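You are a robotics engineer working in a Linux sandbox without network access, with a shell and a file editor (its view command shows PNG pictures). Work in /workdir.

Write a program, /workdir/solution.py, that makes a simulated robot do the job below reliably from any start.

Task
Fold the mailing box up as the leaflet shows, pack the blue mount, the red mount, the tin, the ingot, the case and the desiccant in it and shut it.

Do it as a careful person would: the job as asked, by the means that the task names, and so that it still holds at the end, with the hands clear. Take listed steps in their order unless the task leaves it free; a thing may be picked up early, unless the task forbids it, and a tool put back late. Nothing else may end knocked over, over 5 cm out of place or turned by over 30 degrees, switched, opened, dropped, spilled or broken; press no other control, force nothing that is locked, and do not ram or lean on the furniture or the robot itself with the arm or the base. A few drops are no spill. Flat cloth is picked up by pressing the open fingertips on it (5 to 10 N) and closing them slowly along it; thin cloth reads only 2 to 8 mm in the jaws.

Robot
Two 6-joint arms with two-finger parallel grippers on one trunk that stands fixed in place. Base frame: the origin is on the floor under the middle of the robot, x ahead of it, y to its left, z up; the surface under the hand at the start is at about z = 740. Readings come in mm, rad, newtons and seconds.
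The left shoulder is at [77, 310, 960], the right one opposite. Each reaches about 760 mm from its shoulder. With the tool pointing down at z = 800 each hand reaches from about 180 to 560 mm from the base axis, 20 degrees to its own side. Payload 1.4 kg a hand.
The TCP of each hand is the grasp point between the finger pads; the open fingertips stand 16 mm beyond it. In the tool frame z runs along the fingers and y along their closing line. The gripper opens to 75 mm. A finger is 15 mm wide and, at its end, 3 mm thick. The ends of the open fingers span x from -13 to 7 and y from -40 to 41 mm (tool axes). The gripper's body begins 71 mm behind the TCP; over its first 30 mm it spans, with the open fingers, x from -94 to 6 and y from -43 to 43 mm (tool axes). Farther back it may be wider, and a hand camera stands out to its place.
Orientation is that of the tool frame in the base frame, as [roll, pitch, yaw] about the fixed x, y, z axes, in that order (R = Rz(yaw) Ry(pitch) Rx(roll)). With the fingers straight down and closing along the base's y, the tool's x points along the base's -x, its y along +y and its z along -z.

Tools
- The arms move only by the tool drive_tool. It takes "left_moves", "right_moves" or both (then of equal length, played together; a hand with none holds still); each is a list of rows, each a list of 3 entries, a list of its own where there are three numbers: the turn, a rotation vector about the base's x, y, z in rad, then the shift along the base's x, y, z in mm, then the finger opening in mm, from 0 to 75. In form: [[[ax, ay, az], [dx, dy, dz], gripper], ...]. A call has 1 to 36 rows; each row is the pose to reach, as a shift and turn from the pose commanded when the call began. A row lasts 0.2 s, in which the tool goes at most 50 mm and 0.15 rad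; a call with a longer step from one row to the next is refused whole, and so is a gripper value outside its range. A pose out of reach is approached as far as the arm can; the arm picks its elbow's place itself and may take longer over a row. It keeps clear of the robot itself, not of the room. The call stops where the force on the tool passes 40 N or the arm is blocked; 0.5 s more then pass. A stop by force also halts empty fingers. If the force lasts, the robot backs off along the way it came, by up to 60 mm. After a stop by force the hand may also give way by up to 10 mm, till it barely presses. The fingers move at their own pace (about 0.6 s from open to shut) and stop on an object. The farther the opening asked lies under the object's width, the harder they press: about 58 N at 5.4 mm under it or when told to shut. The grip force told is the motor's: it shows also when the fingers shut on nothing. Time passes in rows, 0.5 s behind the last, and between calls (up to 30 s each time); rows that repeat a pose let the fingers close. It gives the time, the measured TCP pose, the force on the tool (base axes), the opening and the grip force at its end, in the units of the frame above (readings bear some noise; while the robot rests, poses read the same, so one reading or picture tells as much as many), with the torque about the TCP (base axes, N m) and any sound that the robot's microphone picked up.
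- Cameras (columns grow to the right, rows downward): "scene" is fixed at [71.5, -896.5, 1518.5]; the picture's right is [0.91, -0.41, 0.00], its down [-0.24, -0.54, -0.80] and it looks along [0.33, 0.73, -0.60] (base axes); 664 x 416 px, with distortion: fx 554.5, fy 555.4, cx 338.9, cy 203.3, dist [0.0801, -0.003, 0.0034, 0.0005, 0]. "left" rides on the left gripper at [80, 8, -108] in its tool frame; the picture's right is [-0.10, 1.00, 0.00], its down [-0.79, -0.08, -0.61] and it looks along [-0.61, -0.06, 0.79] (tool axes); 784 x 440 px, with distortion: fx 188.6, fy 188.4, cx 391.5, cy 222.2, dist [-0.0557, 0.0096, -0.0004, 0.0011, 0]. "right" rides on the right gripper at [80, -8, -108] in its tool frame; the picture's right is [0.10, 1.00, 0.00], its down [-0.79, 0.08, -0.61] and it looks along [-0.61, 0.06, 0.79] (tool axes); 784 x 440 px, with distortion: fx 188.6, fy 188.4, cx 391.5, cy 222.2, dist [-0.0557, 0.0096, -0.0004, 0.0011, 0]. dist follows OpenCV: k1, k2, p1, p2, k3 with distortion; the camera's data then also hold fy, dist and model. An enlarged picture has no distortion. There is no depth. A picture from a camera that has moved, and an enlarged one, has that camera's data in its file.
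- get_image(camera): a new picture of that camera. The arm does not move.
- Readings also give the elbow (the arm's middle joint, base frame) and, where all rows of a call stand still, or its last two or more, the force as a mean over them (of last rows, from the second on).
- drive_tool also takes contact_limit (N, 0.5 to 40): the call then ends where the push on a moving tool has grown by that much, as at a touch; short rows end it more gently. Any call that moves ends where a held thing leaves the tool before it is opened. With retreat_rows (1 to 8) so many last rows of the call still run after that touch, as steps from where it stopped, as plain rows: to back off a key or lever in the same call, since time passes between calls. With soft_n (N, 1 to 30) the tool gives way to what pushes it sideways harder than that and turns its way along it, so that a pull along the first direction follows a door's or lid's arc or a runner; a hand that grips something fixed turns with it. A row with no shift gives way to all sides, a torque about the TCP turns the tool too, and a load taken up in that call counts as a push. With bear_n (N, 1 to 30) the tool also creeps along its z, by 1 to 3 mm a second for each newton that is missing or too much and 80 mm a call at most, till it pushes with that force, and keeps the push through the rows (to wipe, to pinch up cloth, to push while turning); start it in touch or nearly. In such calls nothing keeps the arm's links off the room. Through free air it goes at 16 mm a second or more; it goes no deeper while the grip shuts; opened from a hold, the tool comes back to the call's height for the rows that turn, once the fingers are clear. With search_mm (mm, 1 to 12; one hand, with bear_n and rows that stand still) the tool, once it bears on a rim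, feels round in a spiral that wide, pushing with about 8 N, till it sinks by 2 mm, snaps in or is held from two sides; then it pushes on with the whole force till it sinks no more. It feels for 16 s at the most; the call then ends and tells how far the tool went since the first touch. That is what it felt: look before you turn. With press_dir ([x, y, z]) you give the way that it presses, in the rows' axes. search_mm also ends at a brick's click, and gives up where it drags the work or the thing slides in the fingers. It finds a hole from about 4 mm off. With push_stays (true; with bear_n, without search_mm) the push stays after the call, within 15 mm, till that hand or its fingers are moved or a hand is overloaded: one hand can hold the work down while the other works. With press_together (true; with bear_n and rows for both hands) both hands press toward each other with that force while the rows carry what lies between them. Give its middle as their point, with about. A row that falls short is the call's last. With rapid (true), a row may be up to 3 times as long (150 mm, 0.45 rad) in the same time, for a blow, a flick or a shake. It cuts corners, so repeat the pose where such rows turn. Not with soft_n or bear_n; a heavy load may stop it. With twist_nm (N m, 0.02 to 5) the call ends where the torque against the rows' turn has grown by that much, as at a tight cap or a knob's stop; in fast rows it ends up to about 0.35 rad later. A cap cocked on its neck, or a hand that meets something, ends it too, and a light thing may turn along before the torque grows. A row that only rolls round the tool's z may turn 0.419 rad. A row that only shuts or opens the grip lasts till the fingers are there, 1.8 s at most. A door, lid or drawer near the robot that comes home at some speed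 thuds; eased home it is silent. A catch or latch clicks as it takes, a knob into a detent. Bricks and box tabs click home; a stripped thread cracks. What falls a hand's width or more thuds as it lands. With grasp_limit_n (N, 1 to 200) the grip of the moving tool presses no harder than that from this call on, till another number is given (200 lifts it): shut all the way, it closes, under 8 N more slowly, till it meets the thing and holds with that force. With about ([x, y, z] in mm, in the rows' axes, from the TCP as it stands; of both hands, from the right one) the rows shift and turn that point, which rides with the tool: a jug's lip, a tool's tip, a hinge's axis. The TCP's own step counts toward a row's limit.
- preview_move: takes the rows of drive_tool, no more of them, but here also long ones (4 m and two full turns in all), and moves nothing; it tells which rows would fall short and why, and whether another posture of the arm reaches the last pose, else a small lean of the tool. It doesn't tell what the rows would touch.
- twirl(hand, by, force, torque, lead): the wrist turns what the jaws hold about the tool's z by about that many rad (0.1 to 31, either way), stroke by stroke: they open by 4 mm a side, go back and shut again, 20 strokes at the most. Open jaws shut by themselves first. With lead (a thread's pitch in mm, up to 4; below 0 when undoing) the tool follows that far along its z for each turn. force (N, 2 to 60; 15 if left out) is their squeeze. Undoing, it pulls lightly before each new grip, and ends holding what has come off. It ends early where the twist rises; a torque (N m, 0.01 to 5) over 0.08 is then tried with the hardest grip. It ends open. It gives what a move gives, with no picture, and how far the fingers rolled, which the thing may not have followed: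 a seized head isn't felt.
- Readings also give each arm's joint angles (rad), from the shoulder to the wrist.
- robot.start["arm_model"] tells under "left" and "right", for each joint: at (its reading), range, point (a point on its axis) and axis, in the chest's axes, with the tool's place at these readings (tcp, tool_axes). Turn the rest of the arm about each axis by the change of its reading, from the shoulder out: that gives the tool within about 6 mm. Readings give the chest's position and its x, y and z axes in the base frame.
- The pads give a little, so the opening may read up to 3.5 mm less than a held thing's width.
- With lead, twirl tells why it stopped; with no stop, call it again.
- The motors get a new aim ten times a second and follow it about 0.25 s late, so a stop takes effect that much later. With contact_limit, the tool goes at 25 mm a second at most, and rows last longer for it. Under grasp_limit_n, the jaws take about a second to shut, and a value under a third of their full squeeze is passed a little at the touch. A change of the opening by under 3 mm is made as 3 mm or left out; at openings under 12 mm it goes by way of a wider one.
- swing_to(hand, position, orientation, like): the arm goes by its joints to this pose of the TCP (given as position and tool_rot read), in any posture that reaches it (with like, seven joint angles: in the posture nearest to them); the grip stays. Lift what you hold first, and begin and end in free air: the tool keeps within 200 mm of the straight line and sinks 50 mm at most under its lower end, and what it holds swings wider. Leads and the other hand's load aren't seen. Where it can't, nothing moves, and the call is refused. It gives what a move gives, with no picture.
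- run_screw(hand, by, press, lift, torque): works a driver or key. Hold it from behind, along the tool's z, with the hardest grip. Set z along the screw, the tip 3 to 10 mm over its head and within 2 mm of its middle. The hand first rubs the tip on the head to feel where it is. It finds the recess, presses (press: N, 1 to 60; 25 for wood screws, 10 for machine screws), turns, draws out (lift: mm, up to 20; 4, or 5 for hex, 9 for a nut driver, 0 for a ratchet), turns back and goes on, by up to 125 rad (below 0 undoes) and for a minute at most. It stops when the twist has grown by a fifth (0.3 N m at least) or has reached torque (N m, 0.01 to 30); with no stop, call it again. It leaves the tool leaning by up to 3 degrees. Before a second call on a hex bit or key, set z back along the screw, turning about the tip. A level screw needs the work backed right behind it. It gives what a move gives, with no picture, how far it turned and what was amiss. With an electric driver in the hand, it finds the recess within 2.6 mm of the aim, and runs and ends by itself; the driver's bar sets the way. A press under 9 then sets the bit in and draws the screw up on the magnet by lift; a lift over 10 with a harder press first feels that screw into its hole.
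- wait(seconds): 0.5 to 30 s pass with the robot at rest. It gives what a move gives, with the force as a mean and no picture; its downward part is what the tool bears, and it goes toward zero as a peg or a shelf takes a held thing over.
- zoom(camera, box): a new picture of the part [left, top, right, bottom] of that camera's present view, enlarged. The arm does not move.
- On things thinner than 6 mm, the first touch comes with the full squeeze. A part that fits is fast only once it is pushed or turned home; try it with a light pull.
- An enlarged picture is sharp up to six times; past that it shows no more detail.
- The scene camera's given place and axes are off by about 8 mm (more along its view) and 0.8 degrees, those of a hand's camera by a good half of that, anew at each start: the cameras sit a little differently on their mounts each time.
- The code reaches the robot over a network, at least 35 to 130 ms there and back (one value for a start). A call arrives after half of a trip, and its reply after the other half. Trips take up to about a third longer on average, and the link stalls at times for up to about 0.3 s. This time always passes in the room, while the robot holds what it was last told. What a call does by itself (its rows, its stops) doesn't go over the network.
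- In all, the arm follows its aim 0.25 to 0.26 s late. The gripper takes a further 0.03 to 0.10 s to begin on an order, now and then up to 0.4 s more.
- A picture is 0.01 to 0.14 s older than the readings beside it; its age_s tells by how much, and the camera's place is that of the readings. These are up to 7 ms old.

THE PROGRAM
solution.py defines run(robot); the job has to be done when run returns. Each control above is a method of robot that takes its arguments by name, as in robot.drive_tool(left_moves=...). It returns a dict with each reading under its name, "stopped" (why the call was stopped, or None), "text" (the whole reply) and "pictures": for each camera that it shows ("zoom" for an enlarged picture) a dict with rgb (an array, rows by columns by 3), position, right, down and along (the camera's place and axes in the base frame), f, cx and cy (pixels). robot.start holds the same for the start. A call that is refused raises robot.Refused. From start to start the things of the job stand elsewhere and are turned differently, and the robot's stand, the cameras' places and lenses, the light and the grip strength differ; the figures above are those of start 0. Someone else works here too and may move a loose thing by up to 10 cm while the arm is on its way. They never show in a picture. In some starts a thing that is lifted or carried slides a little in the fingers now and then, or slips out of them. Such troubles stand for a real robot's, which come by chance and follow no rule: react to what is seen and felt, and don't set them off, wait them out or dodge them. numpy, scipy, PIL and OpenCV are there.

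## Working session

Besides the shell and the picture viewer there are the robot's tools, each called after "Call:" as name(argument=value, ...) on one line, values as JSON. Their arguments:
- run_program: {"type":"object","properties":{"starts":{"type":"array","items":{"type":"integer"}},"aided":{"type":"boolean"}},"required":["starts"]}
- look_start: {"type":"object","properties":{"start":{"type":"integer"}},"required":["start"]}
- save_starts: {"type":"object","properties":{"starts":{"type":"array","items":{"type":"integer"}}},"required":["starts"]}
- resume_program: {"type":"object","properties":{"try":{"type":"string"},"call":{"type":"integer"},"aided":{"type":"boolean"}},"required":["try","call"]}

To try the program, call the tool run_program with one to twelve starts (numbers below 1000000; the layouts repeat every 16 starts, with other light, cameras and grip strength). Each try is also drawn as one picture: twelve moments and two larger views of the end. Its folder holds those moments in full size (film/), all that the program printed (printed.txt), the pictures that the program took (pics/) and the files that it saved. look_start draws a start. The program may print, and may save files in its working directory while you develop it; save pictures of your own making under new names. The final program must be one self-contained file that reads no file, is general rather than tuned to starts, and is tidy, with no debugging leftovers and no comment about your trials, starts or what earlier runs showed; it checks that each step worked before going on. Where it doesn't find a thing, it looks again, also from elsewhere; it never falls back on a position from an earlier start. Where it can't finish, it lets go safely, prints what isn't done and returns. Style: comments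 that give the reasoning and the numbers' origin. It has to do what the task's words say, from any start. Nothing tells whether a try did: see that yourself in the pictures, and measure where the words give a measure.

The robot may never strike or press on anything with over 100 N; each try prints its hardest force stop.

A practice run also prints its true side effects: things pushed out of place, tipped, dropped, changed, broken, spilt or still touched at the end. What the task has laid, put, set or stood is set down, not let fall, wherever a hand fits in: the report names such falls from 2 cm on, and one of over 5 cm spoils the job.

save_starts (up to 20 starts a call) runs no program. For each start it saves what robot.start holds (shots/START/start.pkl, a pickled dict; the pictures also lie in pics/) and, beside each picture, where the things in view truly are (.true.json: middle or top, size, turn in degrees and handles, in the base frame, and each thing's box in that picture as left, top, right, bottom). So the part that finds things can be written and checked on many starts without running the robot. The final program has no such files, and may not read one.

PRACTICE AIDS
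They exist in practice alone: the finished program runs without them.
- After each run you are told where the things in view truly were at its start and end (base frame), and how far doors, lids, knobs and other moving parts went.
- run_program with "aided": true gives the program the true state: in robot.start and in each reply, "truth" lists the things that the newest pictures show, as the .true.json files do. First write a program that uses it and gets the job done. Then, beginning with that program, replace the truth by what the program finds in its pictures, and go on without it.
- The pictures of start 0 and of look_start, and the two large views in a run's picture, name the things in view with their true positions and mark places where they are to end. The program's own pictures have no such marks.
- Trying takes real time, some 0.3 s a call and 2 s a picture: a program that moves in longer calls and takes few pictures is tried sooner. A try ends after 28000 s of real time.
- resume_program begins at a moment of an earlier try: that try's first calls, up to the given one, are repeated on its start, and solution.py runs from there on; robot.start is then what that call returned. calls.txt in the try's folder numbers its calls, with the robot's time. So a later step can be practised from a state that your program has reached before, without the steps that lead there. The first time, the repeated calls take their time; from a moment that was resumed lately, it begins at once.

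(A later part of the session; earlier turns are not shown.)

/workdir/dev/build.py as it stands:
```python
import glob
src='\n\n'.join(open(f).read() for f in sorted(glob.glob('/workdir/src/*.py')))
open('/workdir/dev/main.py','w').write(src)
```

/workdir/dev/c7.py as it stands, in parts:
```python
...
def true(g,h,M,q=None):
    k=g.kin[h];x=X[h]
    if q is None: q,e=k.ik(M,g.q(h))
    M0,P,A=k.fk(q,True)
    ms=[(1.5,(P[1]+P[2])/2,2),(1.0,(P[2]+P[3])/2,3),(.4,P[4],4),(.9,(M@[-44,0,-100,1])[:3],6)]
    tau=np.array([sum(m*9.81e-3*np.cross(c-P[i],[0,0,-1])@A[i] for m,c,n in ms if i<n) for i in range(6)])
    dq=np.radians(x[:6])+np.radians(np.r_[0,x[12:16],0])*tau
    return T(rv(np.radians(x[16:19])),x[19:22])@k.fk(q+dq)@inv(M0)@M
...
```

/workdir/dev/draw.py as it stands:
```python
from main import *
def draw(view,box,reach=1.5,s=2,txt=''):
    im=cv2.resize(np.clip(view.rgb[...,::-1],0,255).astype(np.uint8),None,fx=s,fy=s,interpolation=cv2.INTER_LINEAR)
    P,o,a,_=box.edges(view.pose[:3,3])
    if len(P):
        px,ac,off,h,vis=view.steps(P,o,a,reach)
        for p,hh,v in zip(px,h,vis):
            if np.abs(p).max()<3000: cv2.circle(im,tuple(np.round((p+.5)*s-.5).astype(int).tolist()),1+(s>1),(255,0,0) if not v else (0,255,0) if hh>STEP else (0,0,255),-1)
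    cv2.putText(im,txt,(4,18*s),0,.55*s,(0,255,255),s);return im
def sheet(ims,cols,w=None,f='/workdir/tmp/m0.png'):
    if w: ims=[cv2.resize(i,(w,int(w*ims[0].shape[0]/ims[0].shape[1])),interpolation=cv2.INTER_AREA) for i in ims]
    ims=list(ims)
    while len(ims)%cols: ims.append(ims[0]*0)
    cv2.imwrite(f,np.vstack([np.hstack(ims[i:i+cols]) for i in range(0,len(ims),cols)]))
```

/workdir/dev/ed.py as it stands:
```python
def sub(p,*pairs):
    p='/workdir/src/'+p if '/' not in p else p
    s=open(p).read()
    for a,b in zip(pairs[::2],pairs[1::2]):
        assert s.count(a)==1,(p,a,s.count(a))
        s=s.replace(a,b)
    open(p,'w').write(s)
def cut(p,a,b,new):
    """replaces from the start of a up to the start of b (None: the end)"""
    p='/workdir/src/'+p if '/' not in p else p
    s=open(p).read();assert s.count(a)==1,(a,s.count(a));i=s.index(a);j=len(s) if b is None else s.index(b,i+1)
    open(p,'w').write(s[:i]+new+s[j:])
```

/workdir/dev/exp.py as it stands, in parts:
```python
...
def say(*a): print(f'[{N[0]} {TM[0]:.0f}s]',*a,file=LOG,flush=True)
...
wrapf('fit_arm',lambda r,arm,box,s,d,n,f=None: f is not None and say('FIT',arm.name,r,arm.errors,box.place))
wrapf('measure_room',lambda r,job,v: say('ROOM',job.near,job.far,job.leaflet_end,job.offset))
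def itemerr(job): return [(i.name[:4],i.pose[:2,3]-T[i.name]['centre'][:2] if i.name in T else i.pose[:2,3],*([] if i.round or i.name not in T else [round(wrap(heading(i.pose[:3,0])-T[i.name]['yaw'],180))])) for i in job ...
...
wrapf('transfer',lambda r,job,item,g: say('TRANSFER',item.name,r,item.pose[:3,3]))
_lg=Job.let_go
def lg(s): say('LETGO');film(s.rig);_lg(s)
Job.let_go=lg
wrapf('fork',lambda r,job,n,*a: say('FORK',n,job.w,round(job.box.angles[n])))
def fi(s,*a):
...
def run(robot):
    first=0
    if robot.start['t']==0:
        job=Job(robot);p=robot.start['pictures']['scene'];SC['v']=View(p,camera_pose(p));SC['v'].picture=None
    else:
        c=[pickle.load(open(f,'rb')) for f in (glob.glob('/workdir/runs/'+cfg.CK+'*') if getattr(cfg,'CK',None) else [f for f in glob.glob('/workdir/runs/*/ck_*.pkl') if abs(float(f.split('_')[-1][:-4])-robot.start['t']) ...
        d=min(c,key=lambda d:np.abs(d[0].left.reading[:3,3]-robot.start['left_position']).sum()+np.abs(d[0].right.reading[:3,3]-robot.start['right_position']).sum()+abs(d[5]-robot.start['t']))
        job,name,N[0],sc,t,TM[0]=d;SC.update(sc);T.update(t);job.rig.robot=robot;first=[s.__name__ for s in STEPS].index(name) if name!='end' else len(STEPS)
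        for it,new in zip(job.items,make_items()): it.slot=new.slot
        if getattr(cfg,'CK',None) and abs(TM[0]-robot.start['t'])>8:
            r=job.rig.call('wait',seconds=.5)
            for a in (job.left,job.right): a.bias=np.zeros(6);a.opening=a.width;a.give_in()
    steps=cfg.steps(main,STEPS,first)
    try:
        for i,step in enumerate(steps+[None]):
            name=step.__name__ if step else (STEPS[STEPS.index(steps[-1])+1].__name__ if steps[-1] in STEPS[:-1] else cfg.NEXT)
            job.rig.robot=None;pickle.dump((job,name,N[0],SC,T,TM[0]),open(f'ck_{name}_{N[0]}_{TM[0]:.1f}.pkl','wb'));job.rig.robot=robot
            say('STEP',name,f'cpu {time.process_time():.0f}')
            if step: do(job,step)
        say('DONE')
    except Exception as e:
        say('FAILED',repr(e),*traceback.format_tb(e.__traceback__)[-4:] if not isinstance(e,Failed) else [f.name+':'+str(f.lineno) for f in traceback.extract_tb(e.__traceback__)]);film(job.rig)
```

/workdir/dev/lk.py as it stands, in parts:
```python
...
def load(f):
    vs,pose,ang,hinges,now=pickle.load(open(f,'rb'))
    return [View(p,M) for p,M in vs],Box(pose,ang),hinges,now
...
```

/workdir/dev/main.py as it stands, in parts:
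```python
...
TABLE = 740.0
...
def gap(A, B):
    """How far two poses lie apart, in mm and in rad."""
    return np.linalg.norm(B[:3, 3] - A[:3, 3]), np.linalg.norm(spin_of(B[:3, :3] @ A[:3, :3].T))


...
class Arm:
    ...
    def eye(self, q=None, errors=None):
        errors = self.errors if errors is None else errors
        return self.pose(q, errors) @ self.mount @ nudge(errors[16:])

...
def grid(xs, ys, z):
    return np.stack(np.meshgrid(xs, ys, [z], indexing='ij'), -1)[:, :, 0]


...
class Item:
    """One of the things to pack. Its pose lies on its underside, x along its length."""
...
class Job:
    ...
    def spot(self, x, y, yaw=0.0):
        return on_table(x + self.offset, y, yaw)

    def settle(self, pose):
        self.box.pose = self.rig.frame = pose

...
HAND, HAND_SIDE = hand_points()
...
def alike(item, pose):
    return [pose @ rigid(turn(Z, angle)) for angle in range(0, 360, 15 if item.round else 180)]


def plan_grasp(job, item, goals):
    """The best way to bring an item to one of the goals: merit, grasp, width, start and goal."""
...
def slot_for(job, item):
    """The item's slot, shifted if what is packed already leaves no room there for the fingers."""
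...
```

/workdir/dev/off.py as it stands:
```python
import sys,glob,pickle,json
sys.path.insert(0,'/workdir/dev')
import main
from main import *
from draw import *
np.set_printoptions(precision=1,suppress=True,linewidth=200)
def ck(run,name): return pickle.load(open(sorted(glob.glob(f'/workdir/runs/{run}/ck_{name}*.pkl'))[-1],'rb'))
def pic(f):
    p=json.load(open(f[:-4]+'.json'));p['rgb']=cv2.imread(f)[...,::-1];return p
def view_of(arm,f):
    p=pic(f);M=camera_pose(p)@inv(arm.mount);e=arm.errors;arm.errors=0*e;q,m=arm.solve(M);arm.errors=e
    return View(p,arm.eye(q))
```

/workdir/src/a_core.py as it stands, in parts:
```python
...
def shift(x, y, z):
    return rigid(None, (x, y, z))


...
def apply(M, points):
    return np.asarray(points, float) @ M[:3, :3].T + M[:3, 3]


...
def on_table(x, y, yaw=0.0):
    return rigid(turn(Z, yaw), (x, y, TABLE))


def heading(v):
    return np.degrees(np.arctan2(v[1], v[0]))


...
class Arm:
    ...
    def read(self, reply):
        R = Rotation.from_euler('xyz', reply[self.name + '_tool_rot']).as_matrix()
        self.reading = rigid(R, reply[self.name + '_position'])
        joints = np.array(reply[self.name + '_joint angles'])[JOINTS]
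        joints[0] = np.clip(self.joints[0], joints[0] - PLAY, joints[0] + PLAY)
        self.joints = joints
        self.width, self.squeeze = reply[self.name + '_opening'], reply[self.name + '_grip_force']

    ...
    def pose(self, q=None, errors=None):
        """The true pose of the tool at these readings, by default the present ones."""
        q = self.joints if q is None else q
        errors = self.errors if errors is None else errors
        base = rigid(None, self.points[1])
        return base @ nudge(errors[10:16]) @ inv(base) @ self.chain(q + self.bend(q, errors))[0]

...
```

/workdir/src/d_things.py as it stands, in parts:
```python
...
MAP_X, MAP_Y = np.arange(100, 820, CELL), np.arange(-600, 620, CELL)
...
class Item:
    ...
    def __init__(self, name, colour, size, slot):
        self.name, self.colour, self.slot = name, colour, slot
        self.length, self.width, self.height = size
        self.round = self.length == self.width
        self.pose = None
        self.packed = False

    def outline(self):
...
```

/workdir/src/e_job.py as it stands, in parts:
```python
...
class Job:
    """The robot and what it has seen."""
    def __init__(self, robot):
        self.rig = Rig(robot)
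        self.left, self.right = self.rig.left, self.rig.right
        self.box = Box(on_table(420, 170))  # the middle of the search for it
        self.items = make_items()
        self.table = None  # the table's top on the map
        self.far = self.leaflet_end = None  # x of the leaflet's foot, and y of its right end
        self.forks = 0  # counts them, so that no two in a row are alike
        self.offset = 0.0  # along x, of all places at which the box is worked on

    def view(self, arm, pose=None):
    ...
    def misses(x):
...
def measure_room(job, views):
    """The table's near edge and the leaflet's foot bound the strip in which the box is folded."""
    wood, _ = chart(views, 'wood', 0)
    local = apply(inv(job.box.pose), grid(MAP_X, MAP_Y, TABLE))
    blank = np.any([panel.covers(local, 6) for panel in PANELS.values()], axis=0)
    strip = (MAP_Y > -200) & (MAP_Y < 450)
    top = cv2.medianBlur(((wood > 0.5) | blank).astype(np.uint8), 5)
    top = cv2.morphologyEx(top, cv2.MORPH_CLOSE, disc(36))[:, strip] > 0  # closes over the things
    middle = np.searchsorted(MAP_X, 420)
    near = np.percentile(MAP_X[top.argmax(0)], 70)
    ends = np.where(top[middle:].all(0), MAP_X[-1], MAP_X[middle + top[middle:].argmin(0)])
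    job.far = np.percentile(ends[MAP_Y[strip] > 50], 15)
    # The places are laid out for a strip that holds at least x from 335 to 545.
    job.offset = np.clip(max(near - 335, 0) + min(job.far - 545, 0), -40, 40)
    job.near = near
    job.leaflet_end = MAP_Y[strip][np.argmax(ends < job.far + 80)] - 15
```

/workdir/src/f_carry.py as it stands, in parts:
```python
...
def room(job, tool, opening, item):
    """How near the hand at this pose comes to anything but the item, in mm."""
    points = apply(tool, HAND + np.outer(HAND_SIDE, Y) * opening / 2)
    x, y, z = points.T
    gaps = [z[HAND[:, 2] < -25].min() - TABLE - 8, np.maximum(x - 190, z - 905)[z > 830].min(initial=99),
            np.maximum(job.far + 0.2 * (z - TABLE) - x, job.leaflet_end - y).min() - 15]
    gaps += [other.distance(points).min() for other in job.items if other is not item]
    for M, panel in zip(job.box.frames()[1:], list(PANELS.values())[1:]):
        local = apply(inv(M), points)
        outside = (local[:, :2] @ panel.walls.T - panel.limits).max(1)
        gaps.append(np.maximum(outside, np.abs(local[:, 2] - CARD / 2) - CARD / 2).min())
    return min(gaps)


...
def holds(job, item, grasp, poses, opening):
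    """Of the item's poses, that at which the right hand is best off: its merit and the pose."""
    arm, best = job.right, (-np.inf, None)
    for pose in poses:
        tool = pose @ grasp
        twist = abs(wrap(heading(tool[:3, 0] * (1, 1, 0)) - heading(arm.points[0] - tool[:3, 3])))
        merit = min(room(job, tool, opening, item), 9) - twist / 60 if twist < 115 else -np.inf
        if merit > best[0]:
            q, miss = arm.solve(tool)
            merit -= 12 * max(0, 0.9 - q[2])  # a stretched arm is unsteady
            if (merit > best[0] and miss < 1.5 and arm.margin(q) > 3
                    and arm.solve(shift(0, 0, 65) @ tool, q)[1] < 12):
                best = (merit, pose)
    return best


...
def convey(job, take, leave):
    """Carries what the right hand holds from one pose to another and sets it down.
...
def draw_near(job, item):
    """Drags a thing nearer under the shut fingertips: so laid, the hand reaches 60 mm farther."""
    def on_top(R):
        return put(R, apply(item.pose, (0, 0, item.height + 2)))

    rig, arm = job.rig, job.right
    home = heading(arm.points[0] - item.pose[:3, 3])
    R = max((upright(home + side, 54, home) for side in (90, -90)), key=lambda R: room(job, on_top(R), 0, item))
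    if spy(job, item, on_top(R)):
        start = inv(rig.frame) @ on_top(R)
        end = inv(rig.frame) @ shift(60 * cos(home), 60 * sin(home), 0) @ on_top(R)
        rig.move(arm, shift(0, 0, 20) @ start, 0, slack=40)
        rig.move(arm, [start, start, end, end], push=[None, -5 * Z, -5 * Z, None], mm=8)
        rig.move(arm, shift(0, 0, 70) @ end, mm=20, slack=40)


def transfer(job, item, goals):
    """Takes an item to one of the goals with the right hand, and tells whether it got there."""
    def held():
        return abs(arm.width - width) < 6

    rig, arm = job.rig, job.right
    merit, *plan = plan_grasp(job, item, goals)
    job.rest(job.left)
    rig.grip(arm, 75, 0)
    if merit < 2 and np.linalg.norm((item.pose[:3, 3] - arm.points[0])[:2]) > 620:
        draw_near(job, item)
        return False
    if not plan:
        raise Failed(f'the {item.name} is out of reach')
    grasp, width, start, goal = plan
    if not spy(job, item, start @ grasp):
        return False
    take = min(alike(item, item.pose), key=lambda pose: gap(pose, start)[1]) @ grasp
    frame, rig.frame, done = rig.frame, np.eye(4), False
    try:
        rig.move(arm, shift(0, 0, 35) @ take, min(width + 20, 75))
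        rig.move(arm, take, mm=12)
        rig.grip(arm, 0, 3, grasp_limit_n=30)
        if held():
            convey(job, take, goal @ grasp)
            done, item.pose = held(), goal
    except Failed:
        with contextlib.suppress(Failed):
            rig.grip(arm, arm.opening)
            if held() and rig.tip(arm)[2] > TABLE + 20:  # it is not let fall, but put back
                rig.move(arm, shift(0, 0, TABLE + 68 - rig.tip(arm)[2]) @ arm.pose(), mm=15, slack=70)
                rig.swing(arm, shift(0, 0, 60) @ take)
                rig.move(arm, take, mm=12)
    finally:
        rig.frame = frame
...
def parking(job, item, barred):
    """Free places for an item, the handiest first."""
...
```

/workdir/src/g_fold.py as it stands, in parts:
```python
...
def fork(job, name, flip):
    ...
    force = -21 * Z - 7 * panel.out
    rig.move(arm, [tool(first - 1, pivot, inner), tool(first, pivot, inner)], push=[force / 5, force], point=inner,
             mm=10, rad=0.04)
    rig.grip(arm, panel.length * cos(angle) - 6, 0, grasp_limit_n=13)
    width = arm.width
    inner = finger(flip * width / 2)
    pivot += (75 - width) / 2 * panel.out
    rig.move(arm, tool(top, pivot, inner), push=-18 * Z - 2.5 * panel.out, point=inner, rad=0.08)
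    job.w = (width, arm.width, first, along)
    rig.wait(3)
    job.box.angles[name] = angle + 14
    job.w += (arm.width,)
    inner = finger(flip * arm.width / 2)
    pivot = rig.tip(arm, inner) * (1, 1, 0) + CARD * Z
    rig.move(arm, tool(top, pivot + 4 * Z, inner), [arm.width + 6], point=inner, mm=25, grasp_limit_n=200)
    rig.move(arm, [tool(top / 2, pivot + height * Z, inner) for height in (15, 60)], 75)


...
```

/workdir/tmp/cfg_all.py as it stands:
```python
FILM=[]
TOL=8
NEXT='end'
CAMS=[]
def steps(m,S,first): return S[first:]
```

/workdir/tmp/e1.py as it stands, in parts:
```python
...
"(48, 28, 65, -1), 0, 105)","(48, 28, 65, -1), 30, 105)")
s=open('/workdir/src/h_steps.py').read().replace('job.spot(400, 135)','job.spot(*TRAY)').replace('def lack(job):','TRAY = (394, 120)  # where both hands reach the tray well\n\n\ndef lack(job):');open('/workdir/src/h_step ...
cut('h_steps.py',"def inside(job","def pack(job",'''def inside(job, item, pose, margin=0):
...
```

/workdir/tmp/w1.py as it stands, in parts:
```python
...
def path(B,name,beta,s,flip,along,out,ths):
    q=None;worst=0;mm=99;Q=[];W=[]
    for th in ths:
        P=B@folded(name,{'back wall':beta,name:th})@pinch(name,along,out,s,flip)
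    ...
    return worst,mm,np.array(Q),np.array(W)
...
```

```bash
cd /workdir && cat > tmp/p3.py <<'E'
import sys;sys.path.insert(0,'/workdir/dev')
from off import *
job=ck('098_start114','pack')[0];arm=job.right;job.settle(job.spot(403,45));job.far=900
def plat(tool):
    pts=apply(tool, HAND + np.outer(HAND_SIDE, Y) * 34);d=np.maximum(pts[:,0]-190,pts[:,2]-905)+999*(pts[:,2]<830);return round(d.min())
def show(p):
    if len(p)<2: return None
    tool=p[3]@p[1];return round(p[0]),'plat',plat(tool),'cam',round(heading(tool[:3,0])),'lean',round(np.degrees(np.arccos(-tool[2,2]))),round(heading(-tool[:3,2]))
for s in range(16):
    T={}
    for f in glob.glob(f'/workdir/shots/{s}/pics/*.true.json'):
        d=json.load(open(f));d=d['things'] if isinstance(d,dict) and 'things' in d else d
        for t in d: T[t['name']]=t
    for it in job.items: it.packed=False;it.pose=on_table(*T[it.name]['centre'][:2],T[it.name]['yaw'])
    for it in job.items:
        if it.pose[0,3]<285:
            print(s,it.name,it.pose[:2,3],show(plan_grasp(job,it,alike(it,slot_for(job,it)))),show(plan_grasp(job,it,sum([alike(it,on_table(380,-520,a)) for a in ((0,) if it.round else (0,45,90,135))],[]))))
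print(np.degrees(arm.low),np.degrees(arm.high))
E
python3 tmp/p3.py
```

```text
1 blue mount [ 217. -164.] (-33, 'plat', 13, 'cam', 153, 'lean', 40, -27) (4, 'plat', 13, 'cam', 153, 'lean', 40, -27)
2 tin [ 226. -216.] (9, 'plat', 6, 'cam', -108, 'lean', 30, 72) (10, 'plat', 6, 'cam', -108, 'lean', 30, 72)
5 blue mount [ 249. -110.] (3, 'plat', 0, 'cam', -100, 'lean', 20, -100) (17, 'plat', 14, 'cam', -100, 'lean', 0, -180)
6 blue mount [241. -19.] (-16, 'plat', -2, 'cam', -20, 'lean', 30, -20) (15, 'plat', 6, 'cam', -95, 'lean', 0, -180)
6 tin [237. -99.] (11, 'plat', 10, 'cam', 155, 'lean', 30, -25) (12, 'plat', 10, 'cam', 155, 'lean', 30, -25)
9 blue mount [ 214. -107.] (-33, 'plat', 15, 'cam', 168, 'lean', 40, -12) (4, 'plat', 15, 'cam', 168, 'lean', 40, -12)
9 red mount [ 280. -233.] (16, 'plat', 13, 'cam', -126, 'lean', 0, -180) (17, 'plat', 13, 'cam', -126, 'lean', 0, -180)
9 tin [ 244. -393.] (16, 'plat', 9, 'cam', 94, 'lean', 0, -180) (17, 'plat', 9, 'cam', 94, 'lean', 0, -180)
[-148.   -88.    31.5  -88.     2.  -118. ] [173. 118. 175.  88. 178. 118.]
```

```bash
cd /workdir && python3 - <<'E'
import sys; sys.path.insert(0,'dev')
from ed import *
sub('src/f_carry.py', """    gaps = [z[HAND[:, 2] < -25].min() - TABLE - 8, np.maximum(x - 190, z - 905)[z > 830].min(initial=99),
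            np.maximum(job.far + 0.2 * (z - TABLE) - x, job.leaflet_end - y).min() - 15]
""", """    deck = 186 + max(job.right.errors[13], 0)  # the robot's front; it keeps its readings clear of that
    gaps = [z[HAND[:, 2] < -25].min() - TABLE - 8, np.maximum(x - deck, z - 905)[z > 830].min(initial=99),
            np.maximum(job.far + 0.2 * (z - TABLE) - x, job.leaflet_end - y).min() - 15]
""", """    if merit < 2 and np.linalg.norm((item.pose[:3, 3] - arm.points[0])[:2]) > 620:
        draw_near(job, item)
""", """    if np.linalg.norm((item.pose[:3, 3] - arm.points[0])[:2]) > 620 and (not plan or merit < 2 and not item.drawn):
        draw_near(job, item)
""", """push=[None, -5 * Z, -5 * Z, None], mm=8)
""", """push=[None, -6 * Z, -6 * Z, None], mm=8)
        item.drawn = True
""")
sub('src/d_things.py', "        self.packed = False\n", "        self.packed = self.drawn = False\n")
sub('dev/exp.py', "it.slot=new.slot", "it.slot=new.slot;it.drawn=False")
E
python3 dev/build.py; cat > tmp/p3.py <<'E'
import sys;sys.path.insert(0,'/workdir/dev')
from off import *
job=ck('098_start114','pack')[0];arm=job.right;job.far=900
def plat(tool):
    pts=apply(tool, HAND + np.outer(HAND_SIDE, Y) * 34);d=np.maximum(pts[:,0]-186-max(arm.errors[13],0),pts[:,2]-905)+999*(pts[:,2]<830);return round(d.min())
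def show(p):
    if len(p)<2: return None
    tool=p[3]@p[1];return round(p[0]),'plat',plat(tool),'cam',round(heading(tool[:3,0])),'lean',round(np.degrees(np.arccos(-tool[2,2]))),round(heading(-tool[:3,2]))
for e in (0,16,26):
  arm.errors[13]=e;print('err',e)
  for s in (1,2,5,6,9):
    job.settle(job.spot(403,45))
    T={}
    for f in glob.glob(f'/workdir/shots/{s}/pics/*.true.json'):
        d=json.load(open(f));d=d['things'] if isinstance(d,dict) and 'things' in d else d
        for t in d: T[t['name']]=t
    for it in job.items: it.packed=False;it.pose=shift(e*.4,0,0)@on_table(*T[it.name]['centre'][:2],T[it.name]['yaw'])
    for it in job.items:
        if it.pose[0,3]<262 and it.pose[1,3]>-300:
            barred = grid(MAP_X, MAP_Y, TABLE)[..., 1] > job.box.pose[1, 3] - 175
            print(s,it.name,it.pose[:2,3],show(plan_grasp(job,it,alike(it,slot_for(job,it)))),show(max((plan_grasp(job,it,g) for g in parking(job,it,barred)),key=lambda p:p[0])))
E
python3 tmp/p3.py
```

```text
err 0
1 blue mount [ 217. -164.] (-108, 'plat', -28, 'cam', -102, 'lean', 20, -102) (5, 'plat', 17, 'cam', 153, 'lean', 40, -27)
2 tin [ 226. -216.] (-1, 'plat', 2, 'cam', -108, 'lean', 20, 72) (14, 'plat', 10, 'cam', -108, 'lean', 30, 72)
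5 blue mount [ 249. -110.] (10, 'plat', 4, 'cam', -100, 'lean', 20, -100) (17, 'plat', 18, 'cam', -100, 'lean', 0, -180)
6 blue mount [241. -19.] (0, 'plat', 2, 'cam', -20, 'lean', 30, -20) (17, 'plat', 10, 'cam', -95, 'lean', 0, -180)
6 tin [237. -99.] (13, 'plat', 6, 'cam', -100, 'lean', 0, -180) (14, 'plat', 6, 'cam', -100, 'lean', 0, -180)
9 blue mount [ 214. -107.] (-97, 'plat', -22, 'cam', -57, 'lean', 48, -57) (5, 'plat', 19, 'cam', 168, 'lean', 40, -12)
err 16
1 blue mount [ 223.4 -164. ] (-33, 'plat', 8, 'cam', 153, 'lean', 40, -27) (5, 'plat', 8, 'cam', 153, 'lean', 40, -27)
2 tin [ 232.4 -216. ] (-9, 'plat', 1, 'cam', -108, 'lean', 30, 72) (6, 'plat', 24, 'cam', 177, 'lean', 40, -3)
5 blue mount [ 255.4 -110. ] (-11, 'plat', 4, 'cam', -55, 'lean', 48, -55) (17, 'plat', 8, 'cam', -100, 'lean', 0, -180)
6 blue mount [247.4 -19. ] (-21, 'plat', -1, 'cam', -35, 'lean', 40, -35) (-2, 'plat', 2, 'cam', -95, 'lean', 10, 85)
6 tin [243.4 -99. ] (7, 'plat', 6, 'cam', 125, 'lean', 30, -55) (10, 'plat', 6, 'cam', 125, 'lean', 30, -55)
9 blue mount [ 220.4 -107. ] (-33, 'plat', 9, 'cam', 168, 'lean', 40, -12) (5, 'plat', 9, 'cam', 168, 'lean', 40, -12)
err 26
1 blue mount [ 227.4 -164. ] (-31, 'plat', 6, 'cam', 168, 'lean', 40, -12) (-8, 'plat', 6, 'cam', 168, 'lean', 40, -12)
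2 tin [ 236.4 -216. ] (-16, 'plat', 18, 'cam', 177, 'lean', 40, -3) (6, 'plat', 18, 'cam', 177, 'lean', 40, -3)
5 blue mount [ 259.4 -110. ] (-16, 'plat', -2, 'cam', -55, 'lean', 48, -55) (13, 'plat', 13, 'cam', 170, 'lean', 30, -10)
6 blue mount [251.4 -19. ] (-30, 'plat', 4, 'cam', -125, 'lean', 30, 55) (-11, 'plat', 0, 'cam', -110, 'lean', 20, 70)
6 tin [247.4 -99. ] (-8, 'plat', 1, 'cam', 170, 'lean', 30, -10) (5, 'plat', 15, 'cam', 125, 'lean', 40, -55)
9 blue mount [ 224.4 -107. ] (-29, 'plat', 3, 'cam', 168, 'lean', 40, -12) (-3, 'plat', 3, 'cam', 168, 'lean', 40, -12)
```

```bash
cd /workdir && cat src/b_box.py src/c_sight.py
```

```text
# ---------------------------------------------------------------- the box

# The box frame lies on the table under the middle of the box's floor. Its y ("v") runs from the
# front wall to the lid, its x ("u") from the side near the robot to the far one. The outlines
# are those of the flat blank, measured in pictures. A hinge's angle is 0 when it is flat.
CARD = 3.0


class Panel:
    def __init__(self, parent, hinge, out, outline, span):
        self.parent, self.span = parent, span  # span: the angles that its hinge can have
        self.hinge = np.array([*hinge, CARD / 2])
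        self.out = np.array([*out, 0.0])  # from the hinge across the panel
        self.axis = np.cross(self.out, Z)
        self.along = np.abs(self.axis)
        corners = np.array(outline, float)
        if cv2.contourArea(corners.astype(np.float32), True) < 0:
            corners = corners[::-1]
        self.corners = corners
        self.length = ((corners - hinge) @ out).max()
        hull = cv2.convexHull(corners.astype(np.float32))[:, 0].astype(float)
        sides = unit(np.roll(hull, -1, 0) - hull)
        self.walls = np.c_[sides[:, 1], -sides[:, 0]]
        self.limits = (self.walls * hull).sum(1)

    def covers(self, points, margin=0.0):
        return (points[..., :2] @ self.walls.T < self.limits + margin).all(-1)


def make_panels():
    def both(half):
        return half + [(-u, v) for u, v in reversed(half)]

    tabs = [(93.8, -141.3), (91.3, -184), (70, -184), (69, -187), (37, -187), (36, -184)]
    ear = [(100.3, 83.3), (143, 83.3), (143, 119), (133.7, 140), (100.3, 140)]
    wing = [(92.5, 139.5), (104.5, 146.5), (121, 163.5), (132.7, 184.5), (132.7, 275.5), (92.5, 290.5)]
    side = [(96.5, -83.3), (145, -83.3), (145, 83.3), (96.5, 83.3)]
    panels = {
        'floor': Panel(None, (0, 0), (0, 1), both([(96.5, -86.6), (96.5, 86.6)]), (0, 0)),
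        'front wall': Panel('floor', (0, -86.6), (0, -1), both([(97.5, -86.6), (97.5, -134.7)]), (-2, 100)),
        'wall top': Panel('front wall', (0, -134.7), (0, -1), both([(93.8, -134.7), (93.8, -141.3)]), (-10, 100)),
        'inner wall': Panel('wall top', (0, -141.3), (0, -1), both(tabs), (-20, 110)),
        'back wall': Panel('floor', (0, 86.6), (0, 1), both([(97.5, 86.6), (97.5, 134.3)]), (-2, 100)),
        'lid': Panel('back wall', (0, 134.3), (0, 1), both([(92.5, 134.3), (92.5, 297.6)]), (-30, 100)),
        'flap': Panel('lid', (0, 297.6), (0, 1), both([(88, 297.6), (76.6, 337)]), (-2, 92)),
    }
    for name, s in (('near', -1), ('far', 1)):
        panels[name + ' side'] = Panel('floor', (s * 96.5, 0), (s, 0), [(s * u, v) for u, v in side], (-2, 115))
        panels[name + ' wing'] = Panel('lid', (s * 92.5, 215), (s, 0), [(s * u, v) for u, v in wing], (-2, 115))
        for end, t in (('front', -1), ('back', 1)):
            panels[f'{name} {end} ear'] = Panel(name + ' side', (s * 121, t * 83.3), (0, t),
                                                [(s * u, t * v) for u, v in ear], (-12, 120))
    return panels


PANELS = make_panels()
NAMES = list(PANELS)
HINGES = NAMES[1:]


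def lineage(name):
    return [] if name == 'floor' else [name] + lineage(PANELS[name].parent)


def folded(name, angles):
    """Takes a panel's points from the flat blank to where they are in the box frame."""
    M = np.eye(4)
    for link in lineage(name):
        M = about(PANELS[link].hinge, turn(PANELS[link].axis, angles.get(link, 0.0))) @ M
    return M


def rim_points():
    """Points along all outlines: place, outward direction, panel, and whether the edge is cut."""
    rows = []
    for index, (name, panel) in enumerate(PANELS.items()):
        for a, b in zip(panel.corners, np.roll(panel.corners, -1, 0)):
            length = np.linalg.norm(b - a)
            way = (b - a) / length
            out = np.array([way[1], -way[0]])
            for t in np.linspace(3, length - 3, int(length / 5)) if length > 10 else []:
                point = a + t * way
                joined = any(other.covers(point + out) for other in PANELS.values() if other is not panel)
                rows.append([*point, 0, *out, 0, index, not joined])
    rows = np.array(rows)
    return rows[:, :3], rows[:, 3:6], rows[:, 6].astype(int), rows[:, 7] > 0


RIM, RIM_OUT, RIM_PANEL, RIM_CUT = rim_points()
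MOVED_BY = np.array([[hinge in lineage(name) for hinge in HINGES] for name in NAMES])


class Box:
    """What is known of the box: its pose and the angle of each hinge."""

    def __init__(self, pose, angles=None):
        self.pose = pose
        self.angles = dict(angles) if angles else dict.fromkeys(HINGES, 0.0)

    @property
    def place(self):
        return np.array([*self.pose[:2, 3], heading(self.pose[:3, 0])])

    def frames(self):
        frames = {'floor': self.pose}
        for name in HINGES:
            panel = PANELS[name]
            frames[name] = frames[panel.parent] @ about(panel.hinge, turn(panel.axis, self.angles[name]))
        return np.array([frames[name] for name in NAMES])

    def corners(self):
        return np.vstack([apply(M, np.c_[panel.corners, np.full(len(panel.corners), CARD / 2)])
                          for M, panel in zip(self.frames(), PANELS.values())])

    def hits(self, eye, points, frames=None):
        """For each panel, at which share of the way from the eye to each point it is crossed."""
        shares = []
        for M, panel in zip(self.frames() if frames is None else frames, PANELS.values()):
            a = (eye - M[:3, 3]) @ M[:3, :3]
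            d = (points - eye) @ M[:3, :3]
            share = (CARD / 2 - a[2]) / (d[:, 2] + 1e-9)
            shares.append(np.where((share > 0) & panel.covers(a + share[:, None] * d, 0.7), share, np.inf))
        return np.array(shares)

    def edges(self, eye, chosen=slice(None)):
        """The rim points where an eye sees the white face end in a brown cut or in the table.

        Gives their places, outward directions, directions along the edge and panels.
        """
        frames, panel, cut = self.frames(), RIM_PANEL[chosen], RIM_CUT[chosen]
        R, p = frames[panel, :3, :3], frames[panel, :3, 3]
        points = np.einsum('nij,nj->ni', R, RIM[chosen]) + p
        out, normal = np.einsum('nij,nj->ni', R, RIM_OUT[chosen]), R[:, :, 2]
        sight = unit(eye - points)
        facing = (sight * normal).sum(1)
        points = points + CARD * normal * (facing > 0)[:, None]
        own = np.arange(len(NAMES))[:, None] == panel
        hidden = (np.where(own, np.inf, self.hits(eye, points - 2 * out, frames)) < 0.985).any(0)
        beyond = self.hits(eye, points + 4 * out, frames).min(0)
        brown = cut & ((sight * out).sum(1) > 0.3) & (beyond > 0.985)
        seen = ~hidden & (np.abs(facing) > 0.2) & (brown | np.isinf(beyond))
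        return points[seen], out[seen], np.cross(normal, out)[seen], panel[seen]
# ---------------------------------------------------------------- seeing

def grid(xs, ys, z):
    return np.stack(np.meshgrid(xs, ys, [z], indexing='ij'), -1)[:, :, 0]


class View:
    """A picture with the pose of its camera."""

    def __init__(self, picture, pose):
        self.pose = pose
        self.focal = np.array([picture['f'], picture.get('fy', picture['f'])])
        self.centre = np.array([picture['cx'], picture['cy']])
        self.lens = picture.get('dist', np.zeros(5))
        self.rgb = cv2.GaussianBlur(picture['rgb'].astype(np.float32), (0, 0), 0.7)
        red, green, blue = np.moveaxis(self.rgb, 2, 0)
        # The light's colour differs, so the wood sets the scale: of what is seen of the table's
        # middle, it is the part with the least blue.
        colours = self.sample(self.rgb, grid(np.arange(340, 560, 5), np.arange(-270, 520, 5), TABLE))
        colours = colours[colours[..., 0] > 45]
        self.wood = np.array([150.0, 113, 82])
        if len(colours) > 200:
            blueness = colours[:, 2] / colours[:, 0]
            self.wood = np.median(colours[blueness < 1.22 * np.percentile(blueness, 12)], 0)
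        # Paleness is 0 on wood and on cut edges, and about 1 on well lit card.
        self.pale = (blue - self.wood[2] / self.wood[0] * red) / (0.45 * self.wood[0])
        # The hands are dark and grey; edges near them don't count.
        dark = ((self.rgb.max(2) < 0.48 * self.wood[0]) & (self.pale > 0.3 * red / self.wood[0])
                & (np.maximum(green, blue) < 1.4 * red + 6)).astype(np.uint8)
        self.dark = cv2.dilate(cv2.morphologyEx(dark, cv2.MORPH_OPEN, np.ones((5, 5))), np.ones((7, 7)))
        # 1 where it looks like card, -1 where like wood, else 0.
        self.card = np.clip(self.pale / (red + 8) * self.wood[0] * 4 - 1.2, -1, 1) * (self.dark == 0)

    def project(self, points):
        """Pixels of points, and whether they are in the picture."""
        local = (points - self.pose[:3, 3]) @ self.pose[:3, :3]
        depth = np.maximum(local[..., 2], 1.0)
        x, y = local[..., 0] / depth, local[..., 1] / depth
        k1, k2, p1, p2, k3 = self.lens
        r2 = np.minimum(x * x + y * y, 25)
        gain = 1 + r2 * (k1 + r2 * (k2 + r2 * k3))
        pixels = self.centre + self.focal * np.stack([x * gain + 2 * p1 * x * y + p2 * (r2 + 2 * x * x),
                                                      y * gain + 2 * p2 * x * y + p1 * (r2 + 2 * y * y)], -1)
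        inside = (pixels > 3).all(-1) & (pixels < np.array(self.rgb.shape[1::-1]) - 4).all(-1)
        return pixels, inside & (local[..., 2] > 20) & (r2 < 5)

    def sample(self, image, points):
        """The values of an image at points of the room; 0 outside the picture."""
        pixels, inside = self.project(points)
        column, row = np.moveaxis(np.where(inside[..., None], pixels + 0.5, 0).astype(int), -1, 0)
        return (image[row, column].T * inside.T).T

    def plan(self, points):
        """The colours at a grid of points of the room, and where they can be seen."""
        pixels, inside = self.project(points)
        pixels = pixels.astype(np.float32)
        clear = cv2.remap(self.dark, pixels, None, cv2.INTER_NEAREST) == 0
        return cv2.remap(self.rgb, pixels, None, cv2.INTER_LINEAR), inside & clear

    def steps(self, points, out, along, reach):
        """Looks across each edge for the step from pale to brown, up to `reach` pixels off.

        Gives each edge's pixel and outward direction, the step's offset and height, and whether
        the place can be seen at all.
        """
        pixels, inside = self.project(points)
        way = self.project(points + along)[0] - pixels
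        across = unit(np.c_[way[:, 1], -way[:, 0]] + 1e-9)
        across *= np.sign(((self.project(points + out)[0] - pixels) * across).sum(1))[:, None]
        offsets = np.arange(-reach - 1.5, reach + 1.6, 0.5)
        line = (pixels[:, None] + offsets[:, None] * across[:, None]).astype(np.float32)
        pale = cv2.remap(self.pale, line[..., 0], line[..., 1], cv2.INTER_LINEAR, borderMode=cv2.BORDER_REPLICATE)
        clear = cv2.remap(self.dark, line[..., 0], line[..., 1], cv2.INTER_NEAREST)[:, 2:-2] == 0
        drop, offsets = (pale[:, :-4] - pale[:, 4:]) * clear, offsets[2:-2]
        best = 1 + (drop * (1 - 0.5 * (offsets / (reach + 1)) ** 2))[:, 1:-1].argmax(1)
        a, b, c = (drop[np.arange(len(best)), best + i] for i in (-1, 0, 1))
        peak = offsets[best] + 0.25 * np.clip((a - c) / np.minimum(a - 2 * b + c, -1e-6), -1, 1)
        return pixels, across, peak, b, inside & clear[:, len(offsets) // 2]


STEP = 0.1  # the least drop of paleness over two pixels that counts as an edge


def evidence(views, box, chosen=slice(None), reach=1.5):
    """How many rim points lie on an edge of the pictures, and how many should."""
    found = expected = 0
    for view in views:
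        points, out, along, _ = box.edges(view.pose[:3, 3], chosen)
        if len(points):
            *_, height, visible = view.steps(points, out, along, reach)
            found += np.clip(height[visible] / STEP - 0.5, 0, 1).sum()
            expected += visible.sum()
    return found, expected


def refine(views, box, doubt, camera_doubt, reaches, chosen=slice(None)):
    """Moves the box, its hinges and the cameras till the rim points lie on the pictures' edges.

    `doubt` is the standard deviation of x, y, yaw and each hinge, `camera_doubt` that of a
    camera's turn and shift. Gives the covariance of these and of each camera's six numbers.
    """
    first = 3 + len(HINGES)
    prior = np.r_[doubt, np.tile(np.repeat(camera_doubt, 3), len(views))] ** -2.0
    moved = np.zeros(len(prior))
    for reach in reaches:
        frames, rows, misses = box.frames()[1:], [np.zeros((0, len(prior)))], [[]]
        pivots = np.array([apply(M, PANELS[name].hinge) for M, name in zip(frames, HINGES)])
        axes = np.array([M[:3, :3] @ PANELS[name].axis for M, name in zip(frames, HINGES)])
        for i, view in enumerate(views):
            eye, R = view.pose[:3, 3], view.pose[:3, :3]
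            points, out, along, panel = box.edges(eye, chosen)
            if not len(points):
                continue
            pixels, across, offset, height, visible = view.steps(points, out, along, reach)
            # How many pixels an edge moves outward when its point moves by 1 mm along each axis.
            slope = np.column_stack([((view.project(points + 0.1 * axis)[0] - pixels) * across).sum(1) * 10
                                     for axis in (X, Y, Z)])
            J = np.zeros((len(points), len(prior)))
            J[:, :2] = slope[:, :2]
            J[:, 2] = np.radians((np.cross(Z, points - box.pose[:3, 3]) * slope).sum(1))
            swings = np.cross(axes, points[:, None] - pivots)
            J[:, 3:first] = np.radians((swings * slope[:, None]).sum(2)) * MOVED_BY[panel]
            J[:, first + 6 * i:first + 6 * i + 6] = -np.c_[np.radians(np.cross(points - eye, slope) @ R), slope @ R]
            rows.append(J[visible & (height > STEP)])
            misses.append(offset[visible & (height > STEP)])
        J, miss, step = np.vstack(rows), np.concatenate(misses), np.zeros(len(prior))
        # Neighbouring points err alike, so each counts as if it were good to 1 pixel only.
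        for scale in np.geomspace(reach, max(0.5, reach / 5), 5):
            weight = 1 / (1 + ((miss - J @ step) / scale) ** 2)
            knowledge = (J.T * weight) @ J + np.diag(prior)
            step = np.linalg.solve(knowledge, (J.T * weight) @ miss - prior * moved)
        moved += step
        box.pose = on_table(*(box.place + step[:3]))
        for name, change in zip(HINGES, step[3:first]):
            box.angles[name] = np.clip(box.angles[name] + change, *PANELS[name].span)
        for view, six in zip(views, step[first:].reshape(-1, 6)):
            view.pose = view.pose @ nudge(six)
    return np.linalg.inv(knowledge)


def search(views, box, reach, swing, mm, degrees, chosen=slice(None)):
    """Tries poses round the present one for that with most card inside its rim and wood outside."""
    shifts = np.array(list(itertools.product(np.arange(-reach, reach + 1, mm), repeat=2)))
    yaws = np.arange(-swing, swing + 0.1, degrees)
    score = np.zeros((len(yaws), len(shifts)))
    for view in views:
        eye = view.pose[:3, 3]
        points, out, _, _ = box.edges(eye, np.arange(len(RIM))[chosen][::3])
        sight = unit(points - eye)
        out = unit(out - sight * (out * sight).sum(1)[:, None])
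        free = np.isinf(box.hits(eye, points + 1.2 * mm * out).min(0))
        for sign in (-1, 1):
            spots = (points + sign * 1.2 * mm * out)[free]
            for i, yaw in enumerate(yaws):
                turned = apply(about(box.pose[:3, 3], turn(Z, yaw)), spots)
                score[i] -= sign * view.sample(view.card, turned + np.c_[shifts, 0 * shifts[:, 0]][:, None]).sum(1)
    i, j = np.unravel_index(score.argmax(), score.shape)
    box.pose = on_table(*(box.place + [*shifts[j], yaws[i]]))
```

```bash
cd /workdir && python3 - <<'E'
import sys,re; sys.path.insert(0,'dev')
from ed import *
s=open('src/h_steps.py').read()
s=re.sub(r"^ *say\(.*\n","",s,flags=re.M)
open('src/h_steps.py','w').write(s)
sub('src/e_job.py',"    job.near = near\n","",
"        self.forks = 0  # counts them, so that no two in a row are alike\n",
"        self.forks = 0  # counts them, so that no two in a row are alike\n        self.misses = []  # the tool poses of grasps that came to nothing\n")
sub('src/g_fold.py',"    job.w = (width, arm.width, first, along)\n","","    job.w += (arm.width,)\n","")
sub('src/f_carry.py',"""            merit -= 12 * max(0, 0.9 - q[2])  # a stretched arm is unsteady
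""","""            merit -= 12 * max(0, 0.9 - q[2])  # a stretched arm is unsteady
            merit -= 5 * sum(np.abs(tool - other).max() < 8 and gap(tool, other)[1] < 0.12 for other in job.misses)
""","""        if held():
            convey(job, take, goal @ grasp)
""","""        if held():
            job.misses.pop()
            convey(job, take, goal @ grasp)
""","""    frame, rig.frame, done = rig.frame, np.eye(4), False
""","""    frame, rig.frame, done = rig.frame, np.eye(4), False
    job.misses.append(take)
""")
sub('dev/exp.py',"say('ROOM',job.near,job.far","say('ROOM',job.far","say('FORK',n,job.w,","say('FORK',n,",
"_lg=Job.let_go","""_m=Item.match
def match(s,views,x,y,floor=0.):
    r=_m(s,views,x,y,floor)
    if floor: say('PLACED',s.name,r[0][:2,3]-(x,y),round(r[1],2))
    return r
Item.match=match
_lg=Job.let_go""","it.drawn=False","it.drawn=False;job.misses=[]")
E
grep -n "say(" src/*.py; python3 dev/build.py; cp tmp/cfg_all.py dev/cfg.py; python3 -c "
import sys;sys.path.insert(0,'dev');import main"
```

```text
(no output)
```

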